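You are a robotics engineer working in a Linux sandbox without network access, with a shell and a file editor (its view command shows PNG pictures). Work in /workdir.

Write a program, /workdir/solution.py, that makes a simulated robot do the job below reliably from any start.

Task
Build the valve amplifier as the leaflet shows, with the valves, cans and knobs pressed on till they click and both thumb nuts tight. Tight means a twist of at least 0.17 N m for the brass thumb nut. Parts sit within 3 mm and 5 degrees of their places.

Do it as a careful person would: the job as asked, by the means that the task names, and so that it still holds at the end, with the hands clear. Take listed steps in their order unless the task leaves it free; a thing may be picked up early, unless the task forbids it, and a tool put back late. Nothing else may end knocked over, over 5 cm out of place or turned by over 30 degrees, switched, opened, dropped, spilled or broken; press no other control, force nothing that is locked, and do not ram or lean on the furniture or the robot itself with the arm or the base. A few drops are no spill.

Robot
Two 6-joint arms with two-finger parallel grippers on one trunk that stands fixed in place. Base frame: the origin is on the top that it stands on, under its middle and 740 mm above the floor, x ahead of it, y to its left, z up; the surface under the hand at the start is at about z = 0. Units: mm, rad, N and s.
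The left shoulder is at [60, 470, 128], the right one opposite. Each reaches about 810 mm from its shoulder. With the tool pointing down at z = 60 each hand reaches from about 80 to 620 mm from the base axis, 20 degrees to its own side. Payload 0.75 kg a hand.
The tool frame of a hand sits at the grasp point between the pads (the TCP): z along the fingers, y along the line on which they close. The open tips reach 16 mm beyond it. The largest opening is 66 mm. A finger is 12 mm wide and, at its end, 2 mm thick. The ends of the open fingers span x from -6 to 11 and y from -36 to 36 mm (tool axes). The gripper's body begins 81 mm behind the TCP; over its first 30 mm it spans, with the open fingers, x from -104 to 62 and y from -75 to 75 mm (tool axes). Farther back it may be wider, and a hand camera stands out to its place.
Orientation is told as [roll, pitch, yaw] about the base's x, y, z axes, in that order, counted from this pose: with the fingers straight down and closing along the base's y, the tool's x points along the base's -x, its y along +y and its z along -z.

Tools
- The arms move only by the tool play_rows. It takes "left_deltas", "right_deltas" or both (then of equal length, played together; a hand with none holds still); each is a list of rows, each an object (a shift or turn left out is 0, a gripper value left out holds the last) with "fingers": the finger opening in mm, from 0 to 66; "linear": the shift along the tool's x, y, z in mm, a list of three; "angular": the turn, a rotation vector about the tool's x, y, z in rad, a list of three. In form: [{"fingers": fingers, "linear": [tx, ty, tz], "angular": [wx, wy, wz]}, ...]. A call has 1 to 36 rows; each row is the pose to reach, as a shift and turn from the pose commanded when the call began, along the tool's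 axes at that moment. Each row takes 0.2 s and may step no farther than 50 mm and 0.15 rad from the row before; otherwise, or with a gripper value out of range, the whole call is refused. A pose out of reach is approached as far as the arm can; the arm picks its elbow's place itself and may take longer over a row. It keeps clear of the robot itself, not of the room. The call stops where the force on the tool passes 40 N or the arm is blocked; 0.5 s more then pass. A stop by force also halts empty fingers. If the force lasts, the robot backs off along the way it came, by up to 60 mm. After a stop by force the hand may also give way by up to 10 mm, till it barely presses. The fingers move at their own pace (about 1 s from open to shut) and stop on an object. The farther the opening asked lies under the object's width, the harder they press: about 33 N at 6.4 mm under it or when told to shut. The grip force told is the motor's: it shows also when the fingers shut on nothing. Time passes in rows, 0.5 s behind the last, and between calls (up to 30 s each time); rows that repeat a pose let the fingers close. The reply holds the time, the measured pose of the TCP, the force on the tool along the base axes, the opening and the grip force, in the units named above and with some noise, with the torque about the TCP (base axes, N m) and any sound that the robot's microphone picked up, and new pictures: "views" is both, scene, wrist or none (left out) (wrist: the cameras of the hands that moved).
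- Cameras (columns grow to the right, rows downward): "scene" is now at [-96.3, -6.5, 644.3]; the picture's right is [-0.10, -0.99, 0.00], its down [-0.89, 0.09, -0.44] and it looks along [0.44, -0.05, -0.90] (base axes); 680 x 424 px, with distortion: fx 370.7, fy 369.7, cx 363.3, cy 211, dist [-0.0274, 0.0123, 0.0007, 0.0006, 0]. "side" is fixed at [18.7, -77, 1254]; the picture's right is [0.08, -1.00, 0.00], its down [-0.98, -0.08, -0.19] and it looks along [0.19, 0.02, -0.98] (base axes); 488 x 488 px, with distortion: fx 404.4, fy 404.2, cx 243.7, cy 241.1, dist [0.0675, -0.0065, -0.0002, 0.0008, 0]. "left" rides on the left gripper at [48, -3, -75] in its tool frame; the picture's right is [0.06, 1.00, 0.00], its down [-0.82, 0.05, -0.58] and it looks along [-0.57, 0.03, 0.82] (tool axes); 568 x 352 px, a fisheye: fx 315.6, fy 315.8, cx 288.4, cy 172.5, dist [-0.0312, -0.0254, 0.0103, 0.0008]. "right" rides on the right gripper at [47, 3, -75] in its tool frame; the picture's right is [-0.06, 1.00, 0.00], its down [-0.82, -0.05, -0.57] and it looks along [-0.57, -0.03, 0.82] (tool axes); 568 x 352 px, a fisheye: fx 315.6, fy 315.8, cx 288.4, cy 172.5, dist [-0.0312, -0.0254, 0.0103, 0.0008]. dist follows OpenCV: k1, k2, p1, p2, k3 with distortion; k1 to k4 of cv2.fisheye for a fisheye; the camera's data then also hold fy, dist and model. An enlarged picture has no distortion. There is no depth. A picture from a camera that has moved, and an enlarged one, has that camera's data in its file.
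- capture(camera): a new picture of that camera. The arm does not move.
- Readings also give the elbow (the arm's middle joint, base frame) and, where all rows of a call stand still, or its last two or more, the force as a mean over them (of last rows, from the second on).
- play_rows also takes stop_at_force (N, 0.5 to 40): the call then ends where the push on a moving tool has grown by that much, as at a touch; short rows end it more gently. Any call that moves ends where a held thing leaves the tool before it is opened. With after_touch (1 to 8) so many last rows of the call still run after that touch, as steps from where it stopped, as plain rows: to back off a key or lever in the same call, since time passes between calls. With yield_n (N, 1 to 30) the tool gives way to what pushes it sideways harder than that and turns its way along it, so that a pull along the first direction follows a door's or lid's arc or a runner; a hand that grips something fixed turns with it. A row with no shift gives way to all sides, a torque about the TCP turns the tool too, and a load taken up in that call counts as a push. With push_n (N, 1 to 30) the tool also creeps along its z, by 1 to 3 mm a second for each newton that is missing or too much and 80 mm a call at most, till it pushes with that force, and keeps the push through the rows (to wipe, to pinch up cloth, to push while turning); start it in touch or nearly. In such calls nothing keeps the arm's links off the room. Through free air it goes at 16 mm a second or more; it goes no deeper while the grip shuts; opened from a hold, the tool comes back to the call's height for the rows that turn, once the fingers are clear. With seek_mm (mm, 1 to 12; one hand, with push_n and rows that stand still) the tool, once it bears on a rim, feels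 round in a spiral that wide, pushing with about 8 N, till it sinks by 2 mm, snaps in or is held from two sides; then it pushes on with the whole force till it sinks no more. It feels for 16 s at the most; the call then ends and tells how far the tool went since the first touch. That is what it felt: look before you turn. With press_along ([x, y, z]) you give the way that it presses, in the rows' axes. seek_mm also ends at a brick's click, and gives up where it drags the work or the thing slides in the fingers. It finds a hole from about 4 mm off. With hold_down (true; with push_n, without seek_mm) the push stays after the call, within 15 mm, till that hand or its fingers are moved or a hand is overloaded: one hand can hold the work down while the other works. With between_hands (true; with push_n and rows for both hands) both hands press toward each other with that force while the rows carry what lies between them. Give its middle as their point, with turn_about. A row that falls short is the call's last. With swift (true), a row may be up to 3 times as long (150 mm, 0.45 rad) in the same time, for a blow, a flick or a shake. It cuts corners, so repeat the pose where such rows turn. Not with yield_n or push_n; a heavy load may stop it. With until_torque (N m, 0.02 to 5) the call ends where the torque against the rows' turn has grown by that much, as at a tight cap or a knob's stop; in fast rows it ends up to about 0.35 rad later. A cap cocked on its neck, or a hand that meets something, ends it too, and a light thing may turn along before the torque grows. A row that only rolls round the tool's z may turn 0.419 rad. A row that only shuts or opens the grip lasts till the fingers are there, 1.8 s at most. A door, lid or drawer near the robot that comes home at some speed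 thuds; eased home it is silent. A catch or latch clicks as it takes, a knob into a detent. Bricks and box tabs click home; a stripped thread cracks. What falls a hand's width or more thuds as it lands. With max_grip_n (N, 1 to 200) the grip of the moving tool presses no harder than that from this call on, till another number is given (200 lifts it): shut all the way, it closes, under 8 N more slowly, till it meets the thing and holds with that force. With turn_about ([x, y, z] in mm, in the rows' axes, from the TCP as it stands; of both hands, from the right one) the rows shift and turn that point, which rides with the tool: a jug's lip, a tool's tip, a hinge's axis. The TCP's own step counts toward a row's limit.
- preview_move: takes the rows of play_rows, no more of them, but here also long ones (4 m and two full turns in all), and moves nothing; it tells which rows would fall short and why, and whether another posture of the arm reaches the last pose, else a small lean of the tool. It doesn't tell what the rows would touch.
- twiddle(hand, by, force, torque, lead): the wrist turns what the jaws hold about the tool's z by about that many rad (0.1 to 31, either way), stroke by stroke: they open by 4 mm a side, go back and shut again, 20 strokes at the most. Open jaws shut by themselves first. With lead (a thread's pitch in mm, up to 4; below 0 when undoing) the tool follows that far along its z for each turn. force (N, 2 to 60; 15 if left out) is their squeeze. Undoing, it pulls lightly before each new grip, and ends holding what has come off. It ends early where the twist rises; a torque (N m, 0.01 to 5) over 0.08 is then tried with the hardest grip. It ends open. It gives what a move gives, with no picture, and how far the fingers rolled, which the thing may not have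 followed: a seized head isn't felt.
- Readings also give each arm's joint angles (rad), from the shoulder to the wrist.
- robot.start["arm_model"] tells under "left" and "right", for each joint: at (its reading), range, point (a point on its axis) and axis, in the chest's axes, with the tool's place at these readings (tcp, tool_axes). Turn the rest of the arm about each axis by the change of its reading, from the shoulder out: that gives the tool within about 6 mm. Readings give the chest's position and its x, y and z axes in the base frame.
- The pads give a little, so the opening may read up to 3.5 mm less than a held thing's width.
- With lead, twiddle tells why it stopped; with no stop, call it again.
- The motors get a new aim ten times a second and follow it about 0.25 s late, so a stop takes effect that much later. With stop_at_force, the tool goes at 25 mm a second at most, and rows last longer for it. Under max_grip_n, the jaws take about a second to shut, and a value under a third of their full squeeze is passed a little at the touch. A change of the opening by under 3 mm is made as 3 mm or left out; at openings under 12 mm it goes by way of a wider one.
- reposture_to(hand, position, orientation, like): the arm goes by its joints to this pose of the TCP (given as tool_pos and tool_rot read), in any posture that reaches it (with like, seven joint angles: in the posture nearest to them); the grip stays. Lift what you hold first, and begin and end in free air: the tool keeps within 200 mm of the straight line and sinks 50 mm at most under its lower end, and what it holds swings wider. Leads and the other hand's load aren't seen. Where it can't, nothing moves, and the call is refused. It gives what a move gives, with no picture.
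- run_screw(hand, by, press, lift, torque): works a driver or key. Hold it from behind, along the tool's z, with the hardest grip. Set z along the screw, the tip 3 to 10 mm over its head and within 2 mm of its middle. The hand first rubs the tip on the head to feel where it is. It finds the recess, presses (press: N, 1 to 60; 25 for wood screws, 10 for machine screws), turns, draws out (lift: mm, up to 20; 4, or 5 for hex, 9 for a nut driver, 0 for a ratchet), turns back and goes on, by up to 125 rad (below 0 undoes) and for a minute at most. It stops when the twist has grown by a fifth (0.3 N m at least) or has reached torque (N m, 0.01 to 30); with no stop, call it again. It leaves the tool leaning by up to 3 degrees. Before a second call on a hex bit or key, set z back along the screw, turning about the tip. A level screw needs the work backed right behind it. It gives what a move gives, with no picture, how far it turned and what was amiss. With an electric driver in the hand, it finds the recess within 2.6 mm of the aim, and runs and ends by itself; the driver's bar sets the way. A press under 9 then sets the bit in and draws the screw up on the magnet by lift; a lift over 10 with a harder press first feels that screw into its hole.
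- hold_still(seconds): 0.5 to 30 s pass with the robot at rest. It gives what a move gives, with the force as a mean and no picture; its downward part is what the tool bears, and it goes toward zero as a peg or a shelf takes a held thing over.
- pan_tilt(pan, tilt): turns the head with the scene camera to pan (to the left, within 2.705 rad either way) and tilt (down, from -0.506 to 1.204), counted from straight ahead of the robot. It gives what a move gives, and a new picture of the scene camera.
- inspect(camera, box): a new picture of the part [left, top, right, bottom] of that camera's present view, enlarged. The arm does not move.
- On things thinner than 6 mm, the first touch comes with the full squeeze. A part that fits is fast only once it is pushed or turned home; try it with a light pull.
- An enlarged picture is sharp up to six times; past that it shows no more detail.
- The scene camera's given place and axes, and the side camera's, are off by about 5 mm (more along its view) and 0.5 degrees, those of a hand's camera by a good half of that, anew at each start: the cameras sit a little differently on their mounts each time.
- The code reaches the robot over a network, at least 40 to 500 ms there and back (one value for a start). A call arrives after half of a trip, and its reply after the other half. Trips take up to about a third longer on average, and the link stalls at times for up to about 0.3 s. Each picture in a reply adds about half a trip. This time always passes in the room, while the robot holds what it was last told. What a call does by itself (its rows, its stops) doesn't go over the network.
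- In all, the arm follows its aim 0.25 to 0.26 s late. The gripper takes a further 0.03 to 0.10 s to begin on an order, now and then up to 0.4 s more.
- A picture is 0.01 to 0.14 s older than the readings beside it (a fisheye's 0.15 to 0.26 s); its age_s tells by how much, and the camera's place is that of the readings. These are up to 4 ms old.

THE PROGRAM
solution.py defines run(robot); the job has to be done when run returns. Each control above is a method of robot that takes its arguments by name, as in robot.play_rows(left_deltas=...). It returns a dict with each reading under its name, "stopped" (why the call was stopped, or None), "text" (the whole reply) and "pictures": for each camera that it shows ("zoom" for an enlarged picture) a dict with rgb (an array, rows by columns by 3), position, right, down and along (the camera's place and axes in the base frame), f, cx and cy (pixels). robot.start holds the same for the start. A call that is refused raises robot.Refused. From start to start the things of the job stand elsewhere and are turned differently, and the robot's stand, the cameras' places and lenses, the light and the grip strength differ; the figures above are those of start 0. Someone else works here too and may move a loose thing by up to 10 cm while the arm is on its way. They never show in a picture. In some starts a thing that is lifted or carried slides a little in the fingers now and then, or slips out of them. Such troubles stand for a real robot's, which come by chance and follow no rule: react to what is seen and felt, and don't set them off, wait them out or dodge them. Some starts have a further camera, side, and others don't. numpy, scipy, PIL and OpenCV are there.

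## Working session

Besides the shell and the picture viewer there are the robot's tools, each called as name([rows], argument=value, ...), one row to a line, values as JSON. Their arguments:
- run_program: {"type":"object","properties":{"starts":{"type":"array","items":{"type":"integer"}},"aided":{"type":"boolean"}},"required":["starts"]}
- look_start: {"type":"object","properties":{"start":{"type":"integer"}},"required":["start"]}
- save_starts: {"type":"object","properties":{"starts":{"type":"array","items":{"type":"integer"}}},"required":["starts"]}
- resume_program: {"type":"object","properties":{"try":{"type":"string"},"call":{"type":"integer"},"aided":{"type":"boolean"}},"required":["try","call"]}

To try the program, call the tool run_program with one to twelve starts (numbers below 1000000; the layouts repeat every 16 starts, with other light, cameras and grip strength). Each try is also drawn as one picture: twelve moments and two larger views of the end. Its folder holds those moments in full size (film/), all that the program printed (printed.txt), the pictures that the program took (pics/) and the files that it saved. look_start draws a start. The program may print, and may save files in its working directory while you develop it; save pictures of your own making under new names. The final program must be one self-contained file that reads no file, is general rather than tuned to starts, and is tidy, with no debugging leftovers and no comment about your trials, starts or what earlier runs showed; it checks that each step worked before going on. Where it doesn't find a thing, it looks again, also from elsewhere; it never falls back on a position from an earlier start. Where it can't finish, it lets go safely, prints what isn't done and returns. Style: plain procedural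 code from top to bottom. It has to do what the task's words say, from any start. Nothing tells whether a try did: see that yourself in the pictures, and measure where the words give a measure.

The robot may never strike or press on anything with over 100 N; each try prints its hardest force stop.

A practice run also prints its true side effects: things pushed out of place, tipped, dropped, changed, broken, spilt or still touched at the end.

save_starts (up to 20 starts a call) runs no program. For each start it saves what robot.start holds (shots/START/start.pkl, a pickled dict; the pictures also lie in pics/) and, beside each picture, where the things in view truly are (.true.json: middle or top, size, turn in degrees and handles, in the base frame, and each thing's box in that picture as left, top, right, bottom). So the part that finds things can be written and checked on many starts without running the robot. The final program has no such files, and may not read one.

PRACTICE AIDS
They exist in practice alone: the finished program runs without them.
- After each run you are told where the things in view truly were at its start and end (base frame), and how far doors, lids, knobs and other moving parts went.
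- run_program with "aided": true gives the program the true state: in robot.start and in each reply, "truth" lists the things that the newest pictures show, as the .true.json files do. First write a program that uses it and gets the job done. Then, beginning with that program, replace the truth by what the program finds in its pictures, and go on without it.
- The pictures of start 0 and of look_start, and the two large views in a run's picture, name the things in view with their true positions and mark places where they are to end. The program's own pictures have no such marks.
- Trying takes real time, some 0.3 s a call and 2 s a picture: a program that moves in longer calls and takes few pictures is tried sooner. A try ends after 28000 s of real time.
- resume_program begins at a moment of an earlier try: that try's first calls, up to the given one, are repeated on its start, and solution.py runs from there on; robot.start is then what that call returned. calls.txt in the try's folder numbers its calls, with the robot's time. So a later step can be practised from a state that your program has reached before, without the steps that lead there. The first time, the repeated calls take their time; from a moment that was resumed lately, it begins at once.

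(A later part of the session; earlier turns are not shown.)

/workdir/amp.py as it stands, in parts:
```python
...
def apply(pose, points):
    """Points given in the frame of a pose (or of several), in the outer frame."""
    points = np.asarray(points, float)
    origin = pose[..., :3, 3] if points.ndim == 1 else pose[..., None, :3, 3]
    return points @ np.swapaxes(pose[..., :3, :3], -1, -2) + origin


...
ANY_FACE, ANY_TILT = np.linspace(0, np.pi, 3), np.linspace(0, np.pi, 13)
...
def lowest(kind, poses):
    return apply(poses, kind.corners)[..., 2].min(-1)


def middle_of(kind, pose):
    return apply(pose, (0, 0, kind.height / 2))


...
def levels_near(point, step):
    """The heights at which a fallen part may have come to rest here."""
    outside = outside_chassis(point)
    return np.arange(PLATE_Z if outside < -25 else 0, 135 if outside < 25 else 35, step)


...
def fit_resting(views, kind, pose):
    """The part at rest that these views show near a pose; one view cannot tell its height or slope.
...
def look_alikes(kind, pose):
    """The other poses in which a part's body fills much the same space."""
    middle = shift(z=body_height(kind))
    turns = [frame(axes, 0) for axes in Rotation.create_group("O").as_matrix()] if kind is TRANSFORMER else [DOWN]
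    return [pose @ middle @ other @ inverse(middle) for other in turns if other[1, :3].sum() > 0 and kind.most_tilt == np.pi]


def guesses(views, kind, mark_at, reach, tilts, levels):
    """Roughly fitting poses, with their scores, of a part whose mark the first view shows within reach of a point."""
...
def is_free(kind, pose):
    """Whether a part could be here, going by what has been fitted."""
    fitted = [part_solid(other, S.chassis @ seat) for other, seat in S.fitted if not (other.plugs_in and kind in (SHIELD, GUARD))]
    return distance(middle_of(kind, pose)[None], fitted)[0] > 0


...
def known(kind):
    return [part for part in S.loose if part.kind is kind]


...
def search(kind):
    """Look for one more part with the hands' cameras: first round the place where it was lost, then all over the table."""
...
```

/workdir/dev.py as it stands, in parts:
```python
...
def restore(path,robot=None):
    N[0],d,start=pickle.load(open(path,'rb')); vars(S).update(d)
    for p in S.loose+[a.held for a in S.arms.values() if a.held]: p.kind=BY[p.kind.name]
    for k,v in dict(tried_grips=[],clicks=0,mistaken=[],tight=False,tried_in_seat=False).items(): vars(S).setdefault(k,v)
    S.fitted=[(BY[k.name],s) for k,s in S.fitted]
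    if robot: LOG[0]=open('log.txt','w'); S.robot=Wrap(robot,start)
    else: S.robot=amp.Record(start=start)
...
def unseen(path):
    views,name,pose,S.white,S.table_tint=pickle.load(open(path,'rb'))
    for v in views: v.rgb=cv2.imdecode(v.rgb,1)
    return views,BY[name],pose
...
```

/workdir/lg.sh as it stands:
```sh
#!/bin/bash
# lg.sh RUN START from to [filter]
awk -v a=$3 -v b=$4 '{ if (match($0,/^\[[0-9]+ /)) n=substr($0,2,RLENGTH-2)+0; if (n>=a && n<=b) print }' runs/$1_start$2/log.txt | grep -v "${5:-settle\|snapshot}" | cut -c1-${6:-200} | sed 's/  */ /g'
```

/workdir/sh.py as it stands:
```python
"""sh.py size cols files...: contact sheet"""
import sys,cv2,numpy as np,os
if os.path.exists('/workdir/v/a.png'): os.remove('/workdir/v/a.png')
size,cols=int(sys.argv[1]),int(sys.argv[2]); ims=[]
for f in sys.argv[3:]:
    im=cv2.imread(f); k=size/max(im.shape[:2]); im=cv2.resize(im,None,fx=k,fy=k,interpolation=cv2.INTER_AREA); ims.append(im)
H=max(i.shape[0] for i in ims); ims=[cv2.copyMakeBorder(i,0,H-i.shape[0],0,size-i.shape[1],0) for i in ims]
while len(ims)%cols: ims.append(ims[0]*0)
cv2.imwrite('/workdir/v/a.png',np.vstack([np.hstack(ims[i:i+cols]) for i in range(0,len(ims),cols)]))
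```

```bash
cd /workdir && ./lg.sh 037 74 1135 1185 'travel\|snap\|PRINT\|survey\|grip\|last look' 150 | head -30; awk '$1>=1146 && $1<=1157' runs/037_start74/acts.txt | cut -c1-250;  grep -h -m2 "torque grew" runs/037_start74/acts.txt | cut -c1-100
```

```text
[1136 2129s] turn 2.56 2.94 0.79 [ 0.66 0.01 1.92 0.14 1.25 -1.44]
[1140 2132s] held right [0.52 0.55] [ 2.94 -0.36 -1.67 -0. -0.29 -0. ] [0.45, 0.53, 0.54, 0.54, 0.52]
[1140 2132s] turn -0.83 11.24 0.63 [0.5 0.12 1.83 0.43 1.41 0.93]
[1143 2138s] held right [0.53 0.64] [-1.21 0.18 0.66 -0. 0.03 -0. ] [0.58, 0.58, 0.59, 0.58, 0.58]
[1144 2141s] settle right [-0.64 -2.14 2.49] [ 3.88 9.44 -3.23 1.14 -4.13 0.2 ]
[1145 2143s] settle right [-1.32 0.41 0.83] [-1.34 2.45 -0.9 -2.89 -3.03 1.1 ]
[1146 2145s] settle right [0.71 0.48 0.47] [-0.51 -0.73 2.99 0.8 0.23 -4.02]
[1147 2146s] settle right [-0.63 0.55 0.16] [-3.27 -0.45 1.31 1.76 -2.18 2.02]
[1148 2148s] lowered [ 0.13 -1.77 8.93] stopped in row 3 ( [-3.3, -0.9, -2.7]
[1149 2150s] pushed [] [-0.31 -0.11 4.48] None [0.6, -4.0, 9.2] 23.10 0
[1151 2155s] stroke 0 True 1.59 0.01 [ 0.34 1.39 23.07] 23.10
[1155 2162s] settle right [10.8 -7.01 7.37] [21.83 12.86 9.58 25.39 5.27 -9.87]
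[1156 2164s] TROUBLE the hand met something on its way 
[1161 2174s] chassis [-10.66 -4.17 -2.85] 21 0
[1176 2186s] examined thumb nut 0.54 53.41 2 [ 315.74 -230.36 114.09] [-9.37 10.28 5.09] [-0.01 0. 1. ]
[1176 2186s] seat thumb nut [ 0.07 -0.33 5.09] [-0. -0.01 1. ] 1.00
[1176 2186s] seat thumb nut [ 0.07 -0.33 5.09] [-0. -0.01 1. ] 1.00
[1178 2192s] settle right [0.36 1.17 0.94] [ 1.73 -0.61 3.87 -6.2 0.04 5.74]
[1179 2194s] settle right [-0.19 -0.67 -0.67] [-0.42 4.57 -7.66 2.59 8. -5.18]
[1180 2196s] settle right [ 0.25 -0.02 0.29] [ 1.3 1.37 -0.66 -1.37 1.98 -1.8 ]
[1184 2203s] settle right [-0.27 0.3 -1.21] [ 0.67 -2.16 -1.67 -3.48 2.61 4.81]
1146 play_rows {'right_deltas': 6} t=2144.6 p=[316.0, -237.3, 150.3] F=[0.5, 0.1, 2.3] w=23.1 g=32.3 stop=None 
1147 play_rows {'right_deltas': 6} t=2146.5 p=[314.6, -237.2, 150.0] F=[0.9, -0.3, 1.6] w=23.1 g=32.5 stop=None 
1148 play_rows {'right_deltas': 3, 'stop_at_force': 10} t=2148.0 p=[313.7, -237.7, 138.7] F=[-3.3, -0.9, -2.7] w=23.1 g=32.0 stop=stopped in row 3 (right hand): the force on the tool changed by as much as  
1149 play_rows {'right_deltas': 8, 'push_n': 8, 'press_along': [-0.27864567920999533, 0.004145441861528845, 0.9603850273558897]} t=2150.3 p=[315.1, -237.3, 134.0] F=[0.6, -4.0, 9.2] w=23.1 g=31.4 stop=None 
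1150 play_rows {'right_deltas': 8, 'push_n': 1.5, 'press_along': [-0.26745042952337333, -0.007149752024979494, 0.9635450943229094]} t=2152.8 p=[314.9, -237.5, 134.0] F=[2.5, -2.0, 2.2] w=23.1 g=32.0 stop=None 
1151 play_rows {'right_deltas': 5, 'until_torque': 0.17} t=2154.9 p=[315.8, -236.1, 135.5] F=[0.1, -2.1, 8.2] w=23.1 g=33.0 stop=None 
1152 play_rows {'right_deltas': 1, 'fingers': 36.4} t=2155.9 p=[314.1, -236.3, 136.5] F=[-0.7, -2.5, 9.4] w=35.6 g=0.1 stop=None 
1153 reposture_to {'hand': 'right'} t=2156.9 p=[314.0, -236.3, 136.5] F=[-2.3, -1.8, 8.1] w=35.6 g=0.1 stop=None 
1154 play_rows {'right_deltas': 11} t=2159.7 p=[325.3, -259.8, 127.3] F=[5.2, -19.6, -5.1] w=33.7 g=0.0 stop=None 
1155 play_rows {'right_deltas': 8} t=2162.0 p=[321.3, -248.9, 131.9] F=[9.6, -7.4, 17.7] w=34.6 g=0.0 stop=None 
1156 play_rows {'right_deltas': 6} t=2163.9 p=[320.0, -248.7, 132.2] F=[14.3, -11.1, 26.3] w=34.0 g=0.1 stop=None 
1157 play_rows {'right_deltas': 1, 'fingers': 46.0} t=2165.0 p=[317.7, -245.1, 130.5] F=[14.8, -5.1, 17.5] w=44.9 g=0.1 stop=None 
1090 play_rows {'left_deltas': 29, 'until_torque': 0.17} t=2047.5 p=[297.4, 48.4, 121.7] F=[-0.5, 0.
1241 play_rows {'right_deltas': 28, 'until_torque': 0.17} t=2347.2 p=[300.8, -232.2, 124.6] F=[-0.1,
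```

```bash
cd /workdir && ./lg.sh 037 80 770 1130 'travel\|snap\|PRINT\|survey\|grip\|reached' 150 | awk '{ if ($3=="settle") {n++; s=$0} else { if (n) print s, "x" n; n=0; print } }' | head -130
```

```text
[777 1530s] examined valve guard 0.62 317.87 1 [ 252.19 -142.14 100.6 ] [-0.04 -0.37 1.1 ] [ 0.01 -0.01 1. ]
[777 1530s] seat valve guard [0.08 0.35 1.1 ] [-0.01 0.01 1. ] -0.00
[777 1530s] seat valve guard [0.08 0.35 1.1 ] [-0.01 0.01 1. ] -0.00
[777 1530s] ===== 14 thumb nut
[783 1541s] examined thumb nut 0.56 56.84 2 [ 237.66 -336.91 8.6 ] [0.03 0.06 1.6 ] [-0. 0.01 1. ]
[789 1552s] settle right [-0.3 -0.64 0.14] [ 2.24 5.45 -4.27 -1.02 2.99 -2.46] x3
[790 1552s] last look 0.02 [ 0.01 -0.05 0.04]
[790 1552s] TROUBLE the thumb nut has been moved 
[794 1560s] chassis [-0.19 0.01 0.02] 22 22
[809 1574s] examined thumb nut 0.59 60.56 2 [ 437.24 -298.41 8.37] [-0.73 0.66 1.37] [-0. 0. 1.]
[815 1583s] examined thumb nut 0.61 64.06 2 [ 285.28 -408.3 8.35] [-0.15 0.9 1.35] [-0. 0. 1.]
[821 1593s] examined thumb nut 0.62 66.18 2 [ 285.23 -408.21 8.31] [-0.05 0.1 -0.04] [-0. 0.01 1. ]
[827 1603s] settle right [-0.62 0.5 0.05] [-3.82 -0.11 0.28 1.34 -2.79 -5.98] x3
[828 1603s] last look 0.54 [-0.07 -0.08 0.02]
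[832 1610s] closed right 23.80 [-1.43 1.18 18.37]
[833 1611s] turn 2.32 9.96 0.64 [ 0.8 0.42 1.35 -0.05 1.4 1.04]
[836 1616s] held right [0.39 0.62] [-0.11 -0.8 0.49 -0. -0. -0. ] [0.51, 0.5, 0.51, 0.5, 0.5]
[840 1625s] settle right [ 0.6 0.78 -0.77] [-0.39 -3. 2.17 0.28 2.11 0.53] x4
[841 1627s] lowered [-0.04 0.18 4.64] stopped in row 3 ( [-0.1, 0.3, 3.4]
[842 1629s] pushed [] [-0.12 0.22 4.58] None [0.2, 0.8, 6.5] 23.80 0
[844 1633s] stroke 0 True 1.59 -0.07 [-1.23 0.4 23.34] 23.80
[850 1644s] settle right [-0.34 0.3 1.18] [-1.26 0.15 3.76 0.76 -4.94 -4.07] x3
[852 1652s] stroke 1 True 1.59 -0.01 [-0.43 0.19 20.58] 23.60
[855 1658s] settle right [ 1.19 0.4 -0.13] [ 1.14 -6.87 10.56 0.12 -7.68 -1.41] x1
[857 1666s] stroke 2 True 1.59 -0.04 [-1.32 1.01 19.51] 23.20
[860 1672s] settle right [-0.01 -0.21 0.51] [ 0.55 2.69 -2.58 -0.6 2.45 2.64] x1
[862 1680s] stroke 3 True 1.59 -0.05 [-0.39 0.2 20.03] 23.20
[865 1686s] settle right [-0.23 0.48 -0.53] [-1.9 -0.31 -1.29 1.99 2.55 0.68] x1
[867 1694s] stroke 4 True 1.59 -0.04 [-0.71 0.19 19.51] 23.20
[870 1700s] settle right [ 0.82 -0.5 -0.38] [ 2.9 -1.12 0.48 -2.22 0.51 0.39] x1
[872 1708s] stroke 5 True 1.59 -0.05 [-0.61 0.19 19.4 ] 23.20
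[875 1714s] settle right [-0.95 1.08 0.07] [-3.64 -0.31 0.75 1.4 -0.44 -0.79] x1
[877 1722s] stroke 6 True 1.59 -0.04 [-0.3 -0.1 19.8] 23.20
[881 1730s] settle right [ 0.6 0.39 -1.11] [ 0.7 -4.57 3.55 -0.95 -0.91 2.02] x2
[883 1738s] stroke 7 True 1.60 -0.02 [-0.73 0.59 18.86] 23.20
[887 1746s] settle right [ 0.8 -0.41 -0.21] [ 1.75 -1.19 1.18 0.13 -0.11 3.83] x2
[889 1754s] stroke 8 True 1.59 -0.04 [-0.61 0.29 19.61] 23.20
[895 1766s] settle right [ 1.7 -0.8 0.97] [ 3.25 -3.13 8.29 1.21 -7.33 0.48] x4
[897 1774s] stroke 9 False 1.55 -0.32 [-1.04 0.4 20.48] 23.20
[920 1801s] tighten 0.32 [0.18 0.18 0.21 0.23 0.22 0.25 0.23 0.26 0.05 0.02 0.1 0.25 0.23 0.24 0.09 0.27 0.04 0.01 0.06 0.19 0.17 0.36 0.44] 19.80
[929 1813s] examined thumb nut 0.62 65.81 2 [ 395.84 -138.89 109.83] [ 0.73 -2.94 0.83] [ 0. -0. 1.]
[929 1813s] seat thumb nut [-0.61 2.96 0.83] [-0. 0. 1.] 1.00
[929 1813s] seat thumb nut [-0.61 2.96 0.83] [-0. 0. 1.] 1.00
[929 1813s] TROUBLE the thumb nut does not sit fast in its place 
[933 1822s] chassis [-0.41 1.59 -0.99] 20 0
[948 1836s] examined thumb nut 0.57 57.55 2 [ 395.69 -138.79 110.03] [-0.15 0.1 0.2 ] [-0. -0. 1.]
[954 1845s] examined thumb nut 0.58 58.60 2 [ 437.21 -298.37 8.58] [-0.74 0.69 1.58] [-0. 0.01 1. ]
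[954 1845s] seat thumb nut [ 0.01 -0.15 1.03] [0. 0. 1.] 0.03
[954 1845s] seat thumb nut [ 0.01 -0.15 1.03] [0. 0. 1.] 0.03
[961 1863s] settle right [0.11 0.19 0.17] [-0.85 -1.6 3.15 1.75 -2.94 -1.75] x3
[963 1866s] stroke 0 False -2.37 -0.29 [ 0.03 -0.1 20.8 ] 23.20
[966 1869s] tighten 0.28 [0.2 0.28 0.35] 23.40
[975 1881s] examined thumb nut 0.59 61.71 2 [ 395.84 -139.11 109.42] [ 0.15 -0.32 -0.6 ] [ 0. -0. 1.]
[975 1881s] seat thumb nut [-0.12 0.17 0.43] [-0. 0. 1.] 0.03
[975 1881s] ===== 15 thumb nut
[981 1892s] examined thumb nut 0.58 59.10 2 [ 437.01 -299.04 8.27] [-0.21 -0.67 -0.31] [-0. 0.01 1. ]
[985 1898s] settle right [0.28 0.34 0.35] [ 0.23 1.17 -0.48 -1.54 2.46 -0.5 ] x1
[986 1898s] last look 0.53 [-0.16 -0.04 0.09]
[990 1905s] closed right 23.60 [-1.76 -0.91 18.35]
[991 1906s] turn 2.23 -4.93 0.81 [ 1.43 -0.04 1.99 -0.06 1.22 -1.54]
[994 1912s] held right [0.51 0.18] [ 0.17 0.85 0.88 0. -0.02 0. ] [0.34, 0.35, 0.34, 0.32, 0.33]
[997 1919s] settle right [-0.19 -0.69 0.01] [ 0.87 2.22 -2.47 -1.99 0.23 1.08] x3
[998 1921s] lowered [-0.46 -0.27 4.45] stopped in row 3 ( [-0.1, -1.3, 1.6]
[999 1923s] pushed [] [-0.37 -0.22 4.38] None [-0.8, -2.4, 7.7] 23.40 0
[1001 1930s] stroke 0 True 1.59 -0.02 [-2.64 0.14 23.11] 23.20
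[1005 1938s] settle right [-0.88 0.2 0.58] [-3.02 4.44 -3.11 0.48 5.03 -4.28] x1
[1007 1946s] stroke 1 True 1.60 -0.04 [-0.68 -0.4 20.76] 23.20
[1010 1952s] settle right [1.02 0.3 0.12] [ 0.09 -0.02 0.43 5.03 1.54 2.32] x1
[1012 1960s] stroke 2 True 1.59 -0.04 [-1.28 -0.17 20.27] 23.20
[1015 1966s] settle right [-0.41 -0.17 0.74] [-0.65 -0.5 3.24 -0.86 -6.12 -2.93] x1
[1017 1974s] stroke 3 True 1.59 -0.03 [-0.06 -0.25 19.97] 23.20
[1020 1980s] settle right [0.33 0.54 0.46] [ 1.31 -1.06 2.89 -0.96 -1.52 -1.13] x1
[1022 1988s] stroke 4 True 1.59 -0.06 [-0.98 -0.16 20.28] 23.20
[1026 1996s] settle right [ 0.64 -0.04 0.18] [ 3.27 0.18 0.41 -2.28 -0.4 4.26] x2
[1028 2003s] stroke 5 True 1.59 -0.02 [-1.08 -0.08 19.76] 23.20
[1032 2011s] settle right [ 0.73 0.12 -0.16] [ 0.96 -0.13 -0.42 2.11 1.76 2.25] x2
[1034 2019s] stroke 6 True 1.59 -0.03 [-1.17 -0.07 19.17] 23.20
[1037 2025s] settle right [0.82 0.24 0.65] [ 2.51 -1.83 4.43 -0.22 -4.98 -0.04] x1
[1039 2033s] stroke 7 True 1.59 -0.02 [-0.99 -0.06 20.16] 23.20
[1042 2039s] settle right [-1.3 0.1 0.36] [-3.45 0.89 0.27 -0.95 -0.83 -0.93] x1
[1044 2047s] stroke 8 True 1.59 -0.02 [-0.2 -0.31 20.61] 23.20
[1048 2055s] settle right [-0.21 0.61 0.42] [-1.77 -3.47 5.56 1.54 -5.61 -2.93] x2
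[1050 2060s] stroke 9 False -1.07 -0.24 [-0.29 -0.5 19.82] 23.20
[1057 2068s] tighten 0.27 [0.13 0.18 0.18 0.24 0.26 0.26 0.29] 23.40
[1066 2081s] examined thumb nut 0.63 67.72 2 [ 110.05 -147.93 109.5 ] [ 0.2 -0.2 0.5] [-0.01 0. 1. ]
[1066 2081s] seat thumb nut [-0.27 0.22 0.5 ] [ 0.01 -0. 1. ] 0.03
[1066 2081s] seat thumb nut [-0.27 0.22 0.5 ] [ 0.01 -0. 1. ] 0.03
[1066 2081s] ===== 16 knob
[1072 2091s] examined knob 0.55 50.77 2 [ 534.7 -469.96 12.49] [-1.9 1.46 3.49] [0. 0.02 1. ]
[1079 2103s] settle right [ 1.15 -0.02 0.38] [ 0.65 -2.16 4.95 -1.46 -1.05 -4.72] x4
[1080 2103s] last look 0.63 [ 0.02 0.03 -0.05]
[1085 2111s] closed right 26.40 [-1.11 -1.17 18.1 ]
[1086 2112s] turn -0.50 -0.14 0.51 [ 1.03 0.43 1.52 -0.05 1.21 -2.47]
[1089 2118s] held right [0.59 0.37] [ 0.19 1.38 1.57 0. -0.02 -0. ] [0.48, 0.48, 0.48, 0.49, 0.48]
[1093 2127s] settle right [0.29 0.3 1.53] [ 0.59 3.38 -0.12 -0.92 1.52 0.07] x4
[1094 2129s] lowered [-1.04 1.35 11.08] stopped in row 2 ( [-2.2, -3.9, -1.2]
[1095 2132s] pushed [] [ 0.4 1.2 10.92] None [0.2, -0.5, 9.7] 26.40 0
[1096 2148s] pushed ['seek_mm'] [ 2.67 4.04 10.69] None [2.5, 2.6, 6.3] 26.40 0
[1097 2154s] pushed ['rolls'] [ 0.44 4.52 10.88] None [0.4, 2.2, 12.8] 26.40 0
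[1098 2170s] pushed ['seek_mm'] [10.5 1.59 9.19] None [-2.5, -1.2, 9.2] 26.40 0
[1098 2170s] MISSED knob
[1100 2174s] turn 0.73 1.13 0.53 [ 1.04 0.42 1.53 -0.07 1.2 -2.45]
[1104 2177s] held right [0.55 0.3 ] [ 0.98 -0.03 -1.01 0. -0.13 0. ] [0.42, 0.43, 0.42, 0.43, 0.42]
[1105 2180s] settle right [0.12 0.45 0.38] [ 0.93 -1.32 3.66 -3.23 -2.86 2.42] x1
[1106 2182s] lowered [ 3.66 0.43 11.28] stopped in row 3 ( [-0.1, -0.2, -1.4]
[1107 2184s] pushed [] [ 6.35 -1.07 11.13] None [0.4, 2.0, 9.9] 26.40 0
[1108 2198s] pushed ['seek_mm'] [10.67 -7.44 5.69] stopped in row 8 ( [-0.5, -1.1, -1.2] 26.40 0
[1108 2198s] MISSED knob
[1110 2202s] TROUBLE the knob does not go into its seat 
[1110 2202s] turn 2.23 -2.86 0.72 [ 1.1 0.45 1.49 -0.21 1.26 -1.29]
[1114 2206s] held right [0.7 0.48] [ 3.54 -0.55 0.28 -0. -0.32 -0. ] [0.54, 0.59, 0.59, 0.59, 0.54]
[1114 2206s] turn 0.63 -10.11 0.49 [ 1.2 0.63 1.26 -0.43 1.58 -0.84]
[1117 2210s] held right [0.64 0. ] [-0.11 0.23 -0.17 0. 0.02 -0. ] [0.32, 0.28, 0.28, 0.26, 0.27]
[1121 2218s] settle right [ 0.53 0.15 -2.63] [ 0.59 -7.15 2.47 0.82 0.28 -0.24] x4
[1122 2220s] lowered [ 0.02 0.83 11.67] stopped in row 2 ( [0.4, -1.9, -0.4]
[1123 2222s] pushed [] [-0.1 0.7 11.69] None [-1.5, -1.4, 7.9] 26.40 0
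[1124 2235s] pushed ['seek_mm'] [ 0.76 -1.7 1.43] stopped in row 8 ( [-1.7, -0.3, 4.8] 26.40 0
[1125 2237s] pressed 20 14.00 0 [0.6, -1.0, 8.8] [299.77 -77.03 65.27]
[1126 2239s] pressed 26 28.00 1 [0.1, 1.0, 21.9] [299.77 -77.03 64.77]
```

```bash
cd /workdir && cat > lc.sh <<'EOF'
#!/bin/bash
# compact log: lc.sh RUN START from to
./lg.sh $1 $2 $3 $4 "travel\|snap\|PRINT\|survey\|reached\|last look\|turn ${5:+\|$5}" ${6:-150} | sed 's/^\[\([0-9]*\) [0-9]*s\]/\1/' | awk '{ if ($2=="settle") {n++; s=$1" "$2" "$4" "$5" "$6" "$7} else { if (n) print s, "x" n; n=0; if ($0!=p) print; p=$0 } }'
EOF
chmod +x lc.sh; ./lc.sh 037 75 335 420 | head -50; echo; ./lc.sh 037 74 880 1000 | head -60
```

```text
336 closed right 28.50 [-1.56 -1.49 59.7 ]
342 held right [0.14 0.51] [ 1.07 1.65 1.34 -0. -0.01 -0. ] [0.33, 0.33, 0.33, 0.33, 0.33]
343 settle [ 0.33 -0.45 0.44] x1
344 lowered [-0.25 -0.17 1.24] stopped in row 3 ( [-0.5, 0.4, 1.6]
345 pushed [] [-0.82 0.78 1.23] None [1.9, 2.1, 5.7] 28.50 0
346 pressed 20 14.00 0 [0.4, 0.7, 18.2] [ 391.39 -143.6 108.66]
347 pressed 26 21.80 0 [1.7, 2.1, 24.0] [ 391.29 -143.6 108.55]
348 pressed 30 27.80 0 [-0.9, -0.2, 22.7] [ 391.29 -143.5 108.55]
349 pressed 34 39.10 0 [3.1, 3.4, 26.8] [ 391.39 -143.4 107.76]
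350 pressed 37 49.30 0 [6.5, 5.9, 25.4] [ 391.54 -144.41 98.89]
361 examined capacitor can 0.49 44.03 2 [ 390.92 -141.47 94.81] [ 0.68 2.52 12.81] [ 0.01 0. -1. ]
361 TROUBLE the capacitor can does not sit fast in its place 
365 chassis [ 0.04 0.13 -0.03] 21 21
380 examined capacitor can 0.09 -12.20 2 [ 465.58 -155.12 102.06] [19.31 3.84 87.06] [-0.12 0.19 0.97]
384 search [367.98 129.73 0. ] 0 [([380.0, -20.0, 83.0], 0.35)]
390 examined capacitor can 0.07 -22.72 2 [378.83 -20.67 80.15] [-0.77 -0.72 -2.53] [ 0.23 -0.41 -0.88]
393 search [380. 140. 0.] 0 []
396 search [240. 140. 0.] 0 []
399 search [380. 0. 45.] 0 []
402 search [380. 280. 0.] 0 [([340.0, 448.0, 38.0], 0.49)]
408 examined capacitor can 0.14 -9.10 2 [350.65 454.55 37.05] [11.11 6.78 -0.63] [ 0.25 0.16 -0.95]
411 search [520. 140. 0.] 0 []
414 search [240. 0. 0.] 0 []
417 search [240. 280. 0.] 0 []
420 search [520. 0. 0.] 0 []

883 settle [ 1.2 1.34 -0.69] x4
888 closed right 53.80 [ 0.16 -1.11 7.47]
892 held right [0.7 0.71] [ 0.45 1.13 -0.3 0.01 -0. -0. ] [0.7, 0.7, 0.7, 0.63, 0.3]
896 settle [ 0.41 -0.16 -0.94] x4
897 lowered [-0.59 1.92 8.37] stopped in row 6 ( [-2.5, -0.9, -3.1]
898 pushed [] [0.14 1.32 7.21] None [-0.1, 0.5, 5.9] 53.10 0
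899 pushed ['seek_mm'] [0.86 2.5 4.82] stopped in row 8 ( [-0.7, -1.4, 0.4] 52.80 0
900 pushed ['rolls'] [1.05 2.59 4.52] None [-2.2, -1.1, 0.5] 52.80 0
901 pushed ['seek_mm'] [0.98 2.33 2.84] stopped in row 8 ( [-0.7, -1.1, -5.0] 52.50 0
911 examined valve guard 0.44 159.82 1 [313.42 -97.08 103.22] [-1.76 0.9 3.72] [ 0.02 -0.02 1. ]
911 seat valve guard [-1.06 -1.74 3.72] [0.02 0.02 1. ] -0.01
911 TROUBLE the valve guard does not sit fast in its place 
915 chassis [-0.02 0.03 0.01] 22 22
930 examined valve guard 0.51 198.62 1 [313.28 -97.23 105.22] [-0.14 -0.14 2.01] [ 0.02 -0.02 1. ]
930 seat valve guard [-0.94 -1.89 5.72] [0.02 0.01 1. ] -0.01
936 examined valve guard 0.52 213.62 1 [313.36 -97.44 106.5 ] [ 0.08 -0.22 1.28] [ 0.01 -0.03 1. ]
938 grip right to fit it 8.00 lean 0.00 0.03 room 2.79 2.79 11.89 cost 0.00 reach 0.69 439.27
943 settle [0.78 0.27 0.28] [ x4
948 closed right 54.80 [-1.15 -0.13 7.61]
952 held right [0.63 0.67] [ 0.88 -0.25 -0.61 0.02 -0.01 0. ] [0.65, 0.65, 0.65, 0.64, 0.31]
953 settle [ 0.13 0.32 -0.49] x1
954 lowered [0.88 0.72 1.46] stopped in row 6 ( [-1.1, -1.4, -2.5]
955 pushed [] [0.95 0.71 1.44] None [-1.4, -1.8, 3.8] 54.50 0
965 examined valve guard 0.56 241.48 1 [314.84 -96.53 100.28] [-0.34 1.45 0.78] [-0.01 0.01 1. ]
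965 seat valve guard [-1.44 -0.22 0.78] [-0.01 -0.01 1. ] -0.01
965 ===== 14 thumb nut
971 examined thumb nut 0.61 64.26 2 [ 103.58 -309.71 6.26] [-1.67 0.6 -0.74] [ 0.01 -0.01 1. ]
978 grip right to move it 19.00 lean 0.00 0.01 room 13.17 13.17 13.17 cost 22.00 reach 0.22 156.40
981 settle [ 0.12 -0.45 0.5 x2
986 closed right 23.40 [-0.49 -0.95 19.61]
991 set down right [160. -50. 7.] [0. 0. 1.] [-0. -0. 1.] 60.79 [-0. 0. -1.] 8
996 settle [0. 0.74 0.46] [-1.02 x4
998 held right [0.46 0. ] [-1.46 1.24 -0.31 -0. 0.02 0. ] [0.23, 0.16, 0.16, 0.16, 0.16]
```

```bash
cd /workdir && ./lc.sh 037 75 420 560 | head -50; python3 sh.py 300 4 runs/037_start75/seen/0361_examine?.jpg runs/037_start74/seen/0911_examine?.jpg; cat > f5.py <<'EOF'
from dev import *; from amp import *
restore('runs/037_start75/t1.pkl')
for run,n in [(75,361)]:
    views,kind,pose=unseen(f'runs/037_start{run}/seen/{n:04d}_examine.pkl')
    fits=[fit_resting(views,kind,p) for p in [pose]+look_alikes(kind,pose)]
    print(run,n,[(f.pose[:3,2].round(2),round(f.score,2),round(f.evidence,1),f.pins) for f in fits])
EOF
python3 f5.py
```

```text
420 search [520. 0. 0.] 0 []
423 search [367.98 129.73 0. ] 0.50 []
426 search [520. 280. 0.] 0 []
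429 search [380. 140. 0.] 0.50 []
432 search [100. 140. 0.] 0 []
436 search [ 380. -140. 45.] 0 [([392.0, -138.0, 83.0], 0.33)]
442 examined capacitor can 0.43 37.83 2 [ 390.22 -141.7 94.83] [-1.91 -3.76 12.01] [ 0. 0. -1.]
449 examined capacitor can 0.43 38.32 2 [ 390.93 -142.29 94.14] [ 0.71 -0.59 -0.69] [ 0. 0. -1.]
451 grip left to hand it over 16.78 lean 2.35 0.79 room 0.27 0.27 0.27 cost 9.09 reach 0.28 570.02
457 settle [ 0.22 -0.04 -1.85] x4
462 closed left 28.10 [13.89 -1.65 -7.84]
463 meeting 360 [373.32 27.44 169.27] [-0.59 -0.74 -0.32] [ 0.81 0.46 -0.36] gap 18.43 room 42.22 0.41 2.82
467 settle [ 0.65 -0.12 0.08] x2
469 held left [0.35 0.44] [ 0.14 2.28 -0.62 0. -0.01 0. ] [0.4, 0.39, 0.4, 0.39, 0.4]
472 settle [0.28 0.12 0.37] [ x2
473 right sees 0.44 [-2.54 1.82 1.86 0.01 -0. 0. ]
475 settle [-0.01 -0.07 0.46] [-0.11 x1
477 closed right 28.50 [-1.03 -0.02 57.41]
483 held right [0.44 0.46] [0.14 0.19 1.58 0. 0. 0. ] [0.45, 0.45, 0.45, 0.44, 0.45]
484 settle [0.69 0.01 0.16] [ x1
485 lowered [-0.32 -0.21 1.67] stopped in row 3 ( [-0.5, -0.2, 4.7]
486 pushed [] [-1.29 -0.08 1.45] None [0.4, 0.3, 8.1] 28.50 0
487 pressed 20 11.90 0 [-0.5, -0.9, 12.4] [ 390.68 -143.7 106.85]
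488 pressed 26 25.50 1 [1.5, 2.0, 24.5] [ 390.1 -144.11 105.66]
499 examined capacitor can 0.63 66.40 2 [ 389.86 -143.14 82.31] [-0.37 0.85 0.31] [-0. -0. 1.]
499 seat capacitor can [-0.91 -0.22 0.31] [ 0. -0. 1.] 1.00
499 ===== 5 power valve
506 examined power valve 0.51 89.37 2 [525.24 259.19 16.41] [-0.63 0.16 0.91] [-1. -0.07 -0.02]
508 grip left to hand it over 36.00 lean 1.57 0.20 room 17.58 7.00 16.70 cost 2.98 reach 0.55 500.32
512 settle [ 0.19 0.04 -0.77] x3
517 closed left 29.20 [-38.12 2.41 8.97]
518 meeting 633 [275.43 122.89 122.73] [-0.56 -0.58 -0.59] [ 0.3 0.53 -0.79] gap 14.19 room 36.58 0.43 1.17
522 settle [0.12 0.32 0.2 ] x2
524 held left [0.44 0.4 ] [ 0.42 -3.27 0.97 0. 0.01 0. ] [0.42, 0.41, 0.4, 0.42, 0.36]
529 settle [-0.71 -0.04 0.07] [-1.19 x4
530 right sees 0.38 [-0.51 2.18 1.07 0. -0.01 -0. ]
532 settle [-0.34 0.03 0.01] [ x1
534 closed right 28.50 [-1.46 -0.18 75.63]
540 held right [0.37 0.53] [-0.33 0.26 0.94 -0.01 -0. -0. ] [0.45, 0.46, 0.43, 0.38, 0.36]
542 settle [-0.12 -0.36 0.63] [ x2
543 lowered [ 0.07 -0.47 1.91] stopped in row 3 ( [0.0, 1.3, 5.0]
544 pushed [] [-0.27 -0.55 1.8 ] None [1.2, 2.5, 6.0] 28.50 0
545 pressed 20 14.00 0 [-0.9, -1.2, 12.4] [311.09 -9.92 124.67]
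546 pressed 26 27.60 1 [1.0, 3.5, 27.8] [311.39 -9.52 123.27]
557 examined power valve 0.47 51.16 2 [309.76 -9.03 91.48] [-0.43 0.46 0.48] [-0.01 0. 1. ]
557 seat power valve [-0.36 -0.12 0.48] [-0. -0.01 1. ] -0.50
557 ===== 6 power valve
PRINT 75 361 [(array([ 0.01,  0.  , -1.  ]), np.float64(0.47), np.float64(42.0), 0.0), (array([-0.01, -0.  ,  1.  ]), np.float64(0.35), np.float64(21.9), 0.0)]
```

View /workdir/v/a.png

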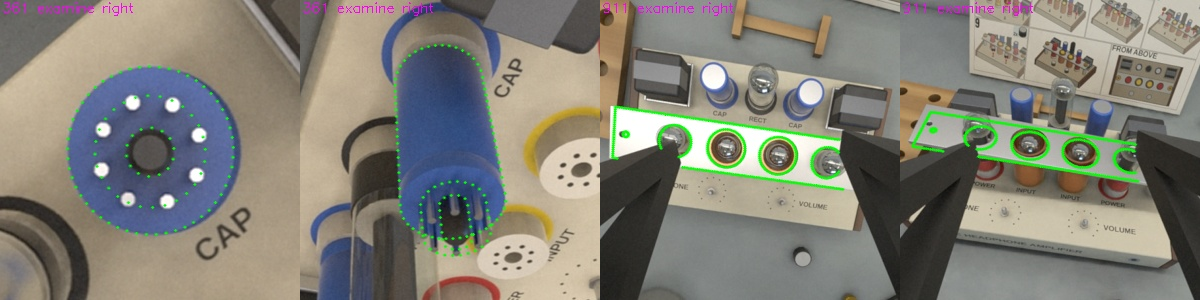

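```bash
cd /workdir && ./lc.sh 037 75 230 345 | head -50; ls runs/037_start75/seen | grep jpg | awk -F_ '$1>=230 && $1<=345' | tr '\n' ' '; grep survey runs/037_start75/log.txt | cut -c1-420
```

```text
240 examined rectifier valve 0.56 64.66 2 [386. -91.47 96.44] [-0.43 0.66 0.44] [-0. -0. 1.]
240 seat rectifier valve [-0.83 -0.22 0.44] [ 0. -0. 1.] 0.50
240 ===== 3 capacitor can
247 examined capacitor can 0.51 57.65 2 [506.06 105.07 15.25] [-0.69 0.13 0.25] [-0.59 0.81 -0. ]
249 grip left to hand it over 26.00 lean 1.57 0.20 room 21.96 13.49 15.44 cost 2.48 reach 0.22 577.20
253 settle [-0.11 0.12 0.07] [-0.26 x3
258 closed left 28.10 [-24.67 0.23 11.27]
259 meeting 622 [323.12 123.51 146.14] [-0.66 -0.44 -0.61] [ 0.48 0.37 -0.79] gap 12.98 room 50.75 0.32 1.27
262 settle [ 0.43 0.08 -0.22] x2
264 held left [0.53 0.6 ] [ 0.5 -0.98 -0.69 0. -0.08 -0. ] [0.57, 0.46, 0.39, 0.57, 0.57]
266 settle [-0.76 0.13 0.17] [-0.95 x1
267 right sees 0.59 [-0.8 0.63 0.27 -0. 0. 0. ]
272 settle [ 0.19 -0.09 -0.55] x4
274 closed right 28.50 [-1.03 0.72 57.39]
280 held right [0.41 0.44] [ 0.15 -0.64 2.34 -0. 0. -0. ] [0.42, 0.42, 0.42, 0.42, 0.42]
284 settle [ 0.51 -0.18 0.32] x4
285 lowered [-0.02 -0.84 1.51] stopped in row 3 ( [1.5, 3.0, 6.6]
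286 pushed [] [-0.32 -1.27 1.4 ] None [1.1, 1.7, 9.3] 28.50 0
287 pressed 20 10.70 0 [-0.6, -0.5, 16.0] [382.96 -39.83 107.21]
288 pressed 26 20.70 1 [0.6, 1.0, 22.1] [382.37 -40.24 106.12]
299 examined capacitor can 0.62 64.59 2 [382.18 -39.35 82.55] [-0.46 0.93 0.55] [-0. -0. 1.]
299 seat capacitor can [-1.04 -0.31 0.55] [ 0. -0. 1.] 1.00
299 ===== 4 capacitor can
306 examined capacitor can 0.46 40.90 2 [367.98 129.73 55.39] [-5.74 -1.45 19.88] [-0. -0. -1.]
308 grip left to hand it over 13.97 lean 2.35 0.79 room 34.93 31.32 32.21 cost 8.98 reach 0.39 506.18
313 settle [-0.22 -0.02 -1.68] [ x4
319 closed left 28.50 [13.68 0. -6.9 ]
320 meeting 409 [402.76 96.5 166. ] [-0.11 -0.95 -0.28] [ 0.08 0.87 -0.49] gap 15.15 room 32.68 0.30 2.63
326 settle [ 0.81 -0.21 -0.01] x4
328 held left [0.17 0.45] [ 0.5 0.38 0.64 -0. -0.01 -0. ] [0.31, 0.31, 0.25, 0.31, 0.15]
331 settle [ 0.07 -0.27 0.5 x2
332 right sees 0.38 [ 1.15 1.76 1.81 -0.01 -0.01 -0. ]
334 settle [0.16 0.48 0.01] [-0.6 x1
336 closed right 28.50 [-1.56 -1.49 59.7 ]
342 held right [0.14 0.51] [ 1.07 1.65 1.34 -0. -0.01 -0. ] [0.33, 0.33, 0.33, 0.33, 0.33]
343 settle [ 0.33 -0.45 0.44] x1
344 lowered [-0.25 -0.17 1.24] stopped in row 3 ( [-0.5, 0.4, 1.6]
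345 pushed [] [-0.82 0.78 1.23] None [1.9, 2.1, 5.7] 28.50 0
0240_examine0.jpg 0240_examine1.jpg 0247_examine0.jpg 0247_examine1.jpg 0254_last0.jpg 0264_held0.jpg 0264_held1.jpg 0267_meet0.jpg 0280_held0.jpg 0280_held1.jpg 0299_examine0.jpg 0299_examine1.jpg 0306_examine0.jpg 0306_examine1.jpg 0314_last0.jpg 0328_held0.jpg 0328_held1.jpg 0332_meet0.jpg 0342_held0.jpg 0342_held1.jpg [63 87s] survey [('output tr', [340, -377, 25], 0.72), ('output tr', [512, -474, 25], 0.67), ('rectifier', [439, 307, 16], 0.42), ('capacitor', [374, 131, 36], 0.52), ('capacitor', [507, 105, 15], 0.47), ('power val', [526, 259, 15], 0.57), ('power val', [195, 189, 15], 0.54), ('input val', [507, 188, 14], 0.53), ('input val', [183, 261, 14], 0.53), ('valve shi', [245, -361, 33], 0.64), ('valve shi', [541, -363, 33],
[89 135s] survey [('capacitor', [507, 105, 15], 0.47), ('output tr', [410, -321, 25], 0.72), ('output tr', [512, -474, 25], 0.66), ('rectifier', [439, 307, 16], 0.43), ('capacitor', [374, 131, 36], 0.5), ('power val', [526, 259, 15], 0.56), ('power val', [195, 189, 15], 0.54), ('input val', [527, 203, 15], 0.52), ('input val', [183, 261, 14], 0.52), ('valve shi', [245, -361, 33], 0.68), ('valve shi', [541, -363, 33],
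[374 633s] survey [('valve gua', [489, -116, 14], 0.74), ('capacitor', [446, -159, 15], 0.32), ('power val', [526, 259, 15], 0.59), ('power val', [195, 189, 15], 0.54), ('input val', [507, 188, 14], 0.53), ('input val', [183, 261, 14], 0.53), ('valve shi', [245, -361, 33], 0.69), ('valve shi', [541, -363, 33], 0.5), ('guard spa', [73, -300, 26], 0.5), ('guard spa', [147, -125, 26], 0.5), ('thumb nut', [370, -530, 7],
```

```bash
cd /workdir && d=runs/037_start75/seen; python3 sh.py 300 4 $d/0306_examine?.jpg $d/0314_last0.jpg $d/0328_held?.jpg $d/0332_meet0.jpg $d/0342_held?.jpg; cat > f5.py <<'EOF'
from dev import *; from amp import *
restore('runs/037_start75/s4.pkl')
for run,n in [(75,306)]:
    views,kind,pose=unseen(f'runs/037_start{run}/seen/{n:04d}_examine.pkl')
    fits=[fit_resting(views,kind,p) for p in [pose]+look_alikes(kind,pose)]
    print(run,n,[(f.pose[:3,2].round(2),f.pose[:3,3].round(1),round(f.score,2),round(f.evidence,1),f.pins) for f in fits])
EOF
python3 f5.py
```

```text
PRINT 75 306 [(array([-0.  , -0.01, -1.  ]), array([368. , 129.9,  90.9]), np.float64(0.45), np.float64(39.6), 0.0), (array([-0.,  0.,  1.]), array([368.2, 129.8,   8.1]), np.float64(0.62), np.float64(63.9), 0.0)]
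```

View /workdir/v/a.png

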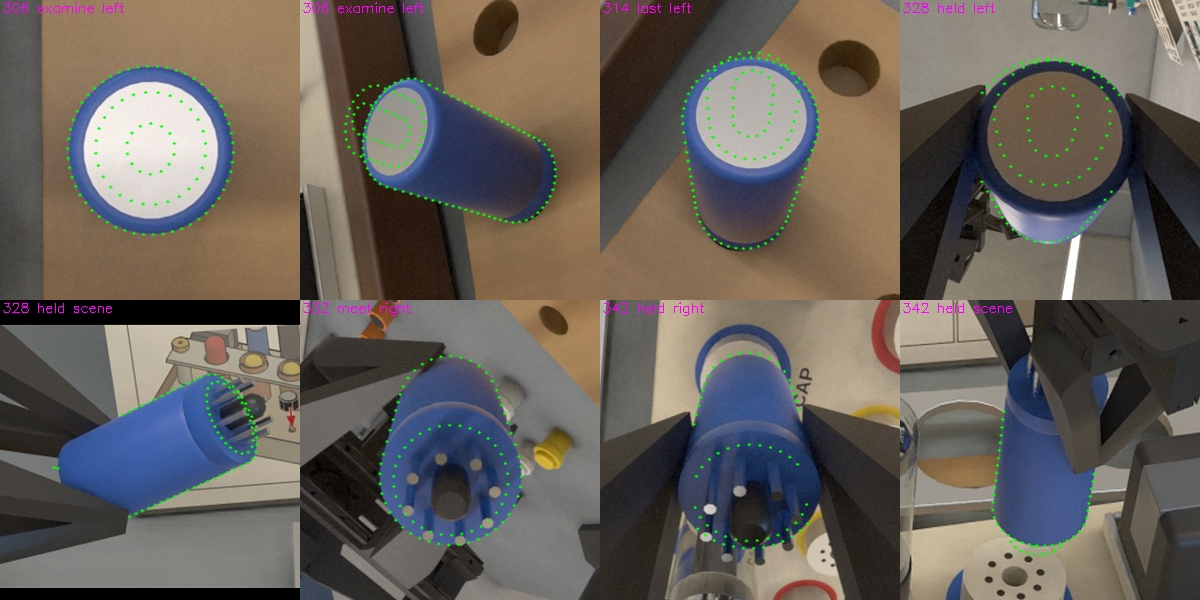

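```bash
cd /workdir && cat > f5.py <<'EOF'
from dev import *; from amp import *
restore('runs/037_start75/s4.pkl')
views,kind,pose=unseen(f'runs/037_start75/seen/0306_examine.pkl')
part=known(kind)[0]; print(part.pose[:3,2:].T)
sh=lambda f:(f.pose[:3,2].round(2),f.pose[:3,3].round(1),round(float(f.score),2),round(float(f.evidence),1))
middle=middle_of(kind,part.pose)
fits, mark = [fit_resting(views, kind, part.pose)], apply(part.pose, kind.mark)
for reach, tilts, levels, count in ((14, ANY_FACE, [max(lowest(kind, part.pose), 0)], 4), (20, ANY_TILT, levels_near(middle, 11), 12)):
    fits += [fit_resting(views, kind, pose) for _, pose in guesses(views, kind, mark, reach, tilts, levels)[:count]]
    for f in fits: print(*sh(f))
    best = max(fits, key=lambda fit: (is_free(kind, fit.pose), fit.evidence))
    if best.score > 0.42: break
for i in range(3):
    fits = [best] + [fit_resting(views, kind, pose) for pose in look_alikes(kind, best.pose)]
    best = max(fits, key=lambda fit: fit.evidence + 15 * fit.pins); print('->',*sh(best))
EOF
python3 f5.py
```

```text
PRINT [[  0.     0.     1.  ]
 [373.72 131.18   0.  ]]
PRINT [-0. -0.  1.] [369.1 130.1  -3.9] 0.11 -31.30
PRINT [-0.01  0.    1.  ] [368.3 129.8   7. ] 0.47 36.30
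PRINT [ 0.  0. -1.] [368.8 130.6  69.7] 0.16 -8.80
PRINT [ 0.5   0.87 -0.03] [340.   82.6  13.3] 0.08 -35.20
PRINT [-0.49 -0.87 -0.02] [380.1 157.7  15.9] 0.08 -23.10
PRINT -> [ 0. -0. -1.] [368.  129.9  90.9] 0.45 40.20
PRINT -> [-0.  0.  1.] [368.2 129.8   8.1] 0.62 63.90
PRINT -> [-0.  0.  1.] [368.2 129.8   8.1] 0.62 63.90
```

```bash
cd /workdir && cat > st.py <<'EOF'
import glob,re,numpy as np,sys
np.set_printoptions(precision=2,suppress=True,linewidth=200)
run=sys.argv[1]
M=[];NUT=[]
for f in sorted(glob.glob(f'runs/{run}_start*/log.txt')):
    L=open(f).read().split('\n'); k=0
    for i,l in enumerate(L):
        m=re.match(r'\[(\d+) \d+s\]\s+settle (\w+) \[([^\]]*)\]',l)
        if m:
            v=np.array(m[3].split(),float); k=k+1 if 'settle' in L[i-1] else 0
            j=i
            while 'settle' in L[j]: j+=1
            nut='stroke' in L[j]
            M.append((k,np.linalg.norm(v),nut,j==i+1,*v))
            if np.linalg.norm(v)>8: print(f[5:16],l[:70],k,nut)
M=np.array(M)
for nut in (0,1):
    for name,s in (('first',M[:,0]==0),('last',M[:,3]==1)):
        s=s&(M[:,2]==nut); print(nut,name,s.sum(),np.percentile(M[s,1],[50,75,90,99,100]))
D=[]
for f in sorted(glob.glob(f'runs/{run}_start*/acts.txt')):
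    last={}
    for l in open(f):
        m=re.search(r"(left|right).* p=\[([^\]]*)\]",l)
        if m and 'pan_tilt' not in l:
            h='left' if "'left" in l else 'right'
            p=np.array(m[2].split(','),float)
            if 'reposture' in l and h in last: D.append(p-last[h])
            last[h]=p
D=np.array(D); print('reposture',len(D),np.percentile(np.linalg.norm(D,axis=1),[50,75,90,99,100]),np.percentile(D[:,2],[0,1,10,50,90,99]))
EOF
python3 st.py 037
```

```text
037_start72 [88 160s]    settle right [ -2.3   -0.81 -11.56] [ -1.34 -13.86 -10.23 0 False
037_start72 [583 1027s]    settle right [-2.18 -1.61 -8.16] [  1.82 -10.83 -12.67  0 False
037_start74 [85 162s]    settle right [  5.01  -3.89 -10.58] [  8.54 -12.78 -11.62 0 False
037_start74 [86 164s]    settle right [ -4.54  -0.34 -10.54] [ -4.09 -11.28 -10.98 1 False
037_start74 [110 205s]    settle right [ 2.31 -1.14  8.13] [ 2.5  20.51 -0.89  4.8 0 False
037_start74 [494 931s]    settle left [-2.92 -3.92 -9.31] [  5.09  -9.54 -12.98    0 False
037_start74 [632 1193s]    settle left [-3.22 -1.39 -8.19] [  1.97  -6.75 -10.36   0 False
037_start74 [1155 2162s]    settle right [10.8  -7.01  7.37] [21.83 12.86  9.58 25 0 False
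037_start75 [149 258s]    settle right [3.36 1.89 9.47] [ 1.84 17.74 10.23 -5.6  - 0 False
037_start75 [251 426s]    settle left [ -2.16   1.19 -11.51] [ -1.84 -25.32  11.95 0 False
037_start75 [687 1216s]    settle left [-3.26 -3.1  -7.65] [  4.34 -12.44  -3.49   0 False
037_start76 [86 160s]    settle right [-0.08 -2.09 -9.63] [  1.56 -14.67  -2.58    0 False
037_start76 [87 162s]    settle right [-2.19 -0.3  -7.81] [-2.2  -9.5  -7.04 -1.77 1 False
037_start76 [111 201s]    settle right [2.4  1.57 8.22] [ 0.32 15.54  6.05 -7.28   0 False
037_start77 [166 304s]    settle right [ 0.02 -1.89 -9.59] [  0.82 -13.56  -8.16   0 False
037_start77 [455 812s]    settle left [-3.66  1.22 -8.98] [  6.99 -16.99  -0.87 -1 0 False
037_start78 [131 243s]    settle right [ 5.18 -4.42 -9.18] [  9.73 -10.87  -9.12   0 False
037_start78 [132 245s]    settle right [-6.2   1.68 -7.52] [ -8.57 -12.77  -0.44   1 False
037_start78 [566 1033s]    settle right [-2.39  0.7  -8.77] [-3.83 -9.79 -5.69  0. 0 False
037_start78 [934 1657s]    settle left [-9.58 -2.72  7.74] [19.23 21.01 -9.05  0.6 0 False
037_start78 [964 1708s]    settle left [ 4.32  1.25 -7.27] [ -4.15 -12.21  -2.9  - 0 True
037_start78 [1025 1852s]    settle left [-6.1  -2.62  8.67] [ 7.23 19.52 -5.27 14. 1 True
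037_start79 [85 159s]    settle right [-2.25 -0.76 -8.8 ] [ -0.71  -5.89 -16.39  - 0 False
037_start79 [110 199s]    settle right [ 4.49  0.19 10.5 ] [ 0.39 14.28 14.67  3.9 0 False
037_start79 [538 954s]    settle left [-5.6  -3.78 -9.3 ] [  6.03  -5.25 -21.05  1 0 False
037_start80 [481 947s]    settle left [-3.64 -0.33 -8.05] [  5.08 -15.    -0.34  - 0 False
037_start81 [87 150s]    settle right [ 2.56 -3.18 -9.75] [  4.86 -11.23 -12.44    0 False
037_start81 [381 677s]    settle left [-5.62 -1.82 -7.26] [  4.31   3.11 -30.22  1 0 False
037_start82 [87 186s]    settle right [ -0.51  -2.05 -10.33] [ -1.25 -11.98  -9.23 0 False
037_start82 [112 233s]    settle right [3.08 1.29 7.91] [ 0.59 11.56  9.05 -2.09   0 False
037_start85 [87 160s]    settle right [ 1.77 -1.99 -9.29] [  5.2  -14.62  -5.27  - 0 False
037_start85 [112 206s]    settle right [ 1.18 -0.54  9.12] [ 2.47 14.06  4.45 -4.1 0 False
037_start85 [541 974s]    settle right [-0.53 -2.8  -7.67] [  1.22  -1.1  -18.76   0 False
0 first 740 [ 2.2   3.4   5.8  11.09 14.84]
0 last 740 [ 0.74  1.32  2.12  4.22 14.84]
1 first 222 [1.22 1.68 2.52 5.63 8.55]
1 last 222 [0.91 1.26 1.41 2.95 4.1 ]
reposture 293 [0.85 1.28 1.88 4.9  7.15] [-6.8  -4.64 -1.68 -0.2   0.4   1.21]
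```

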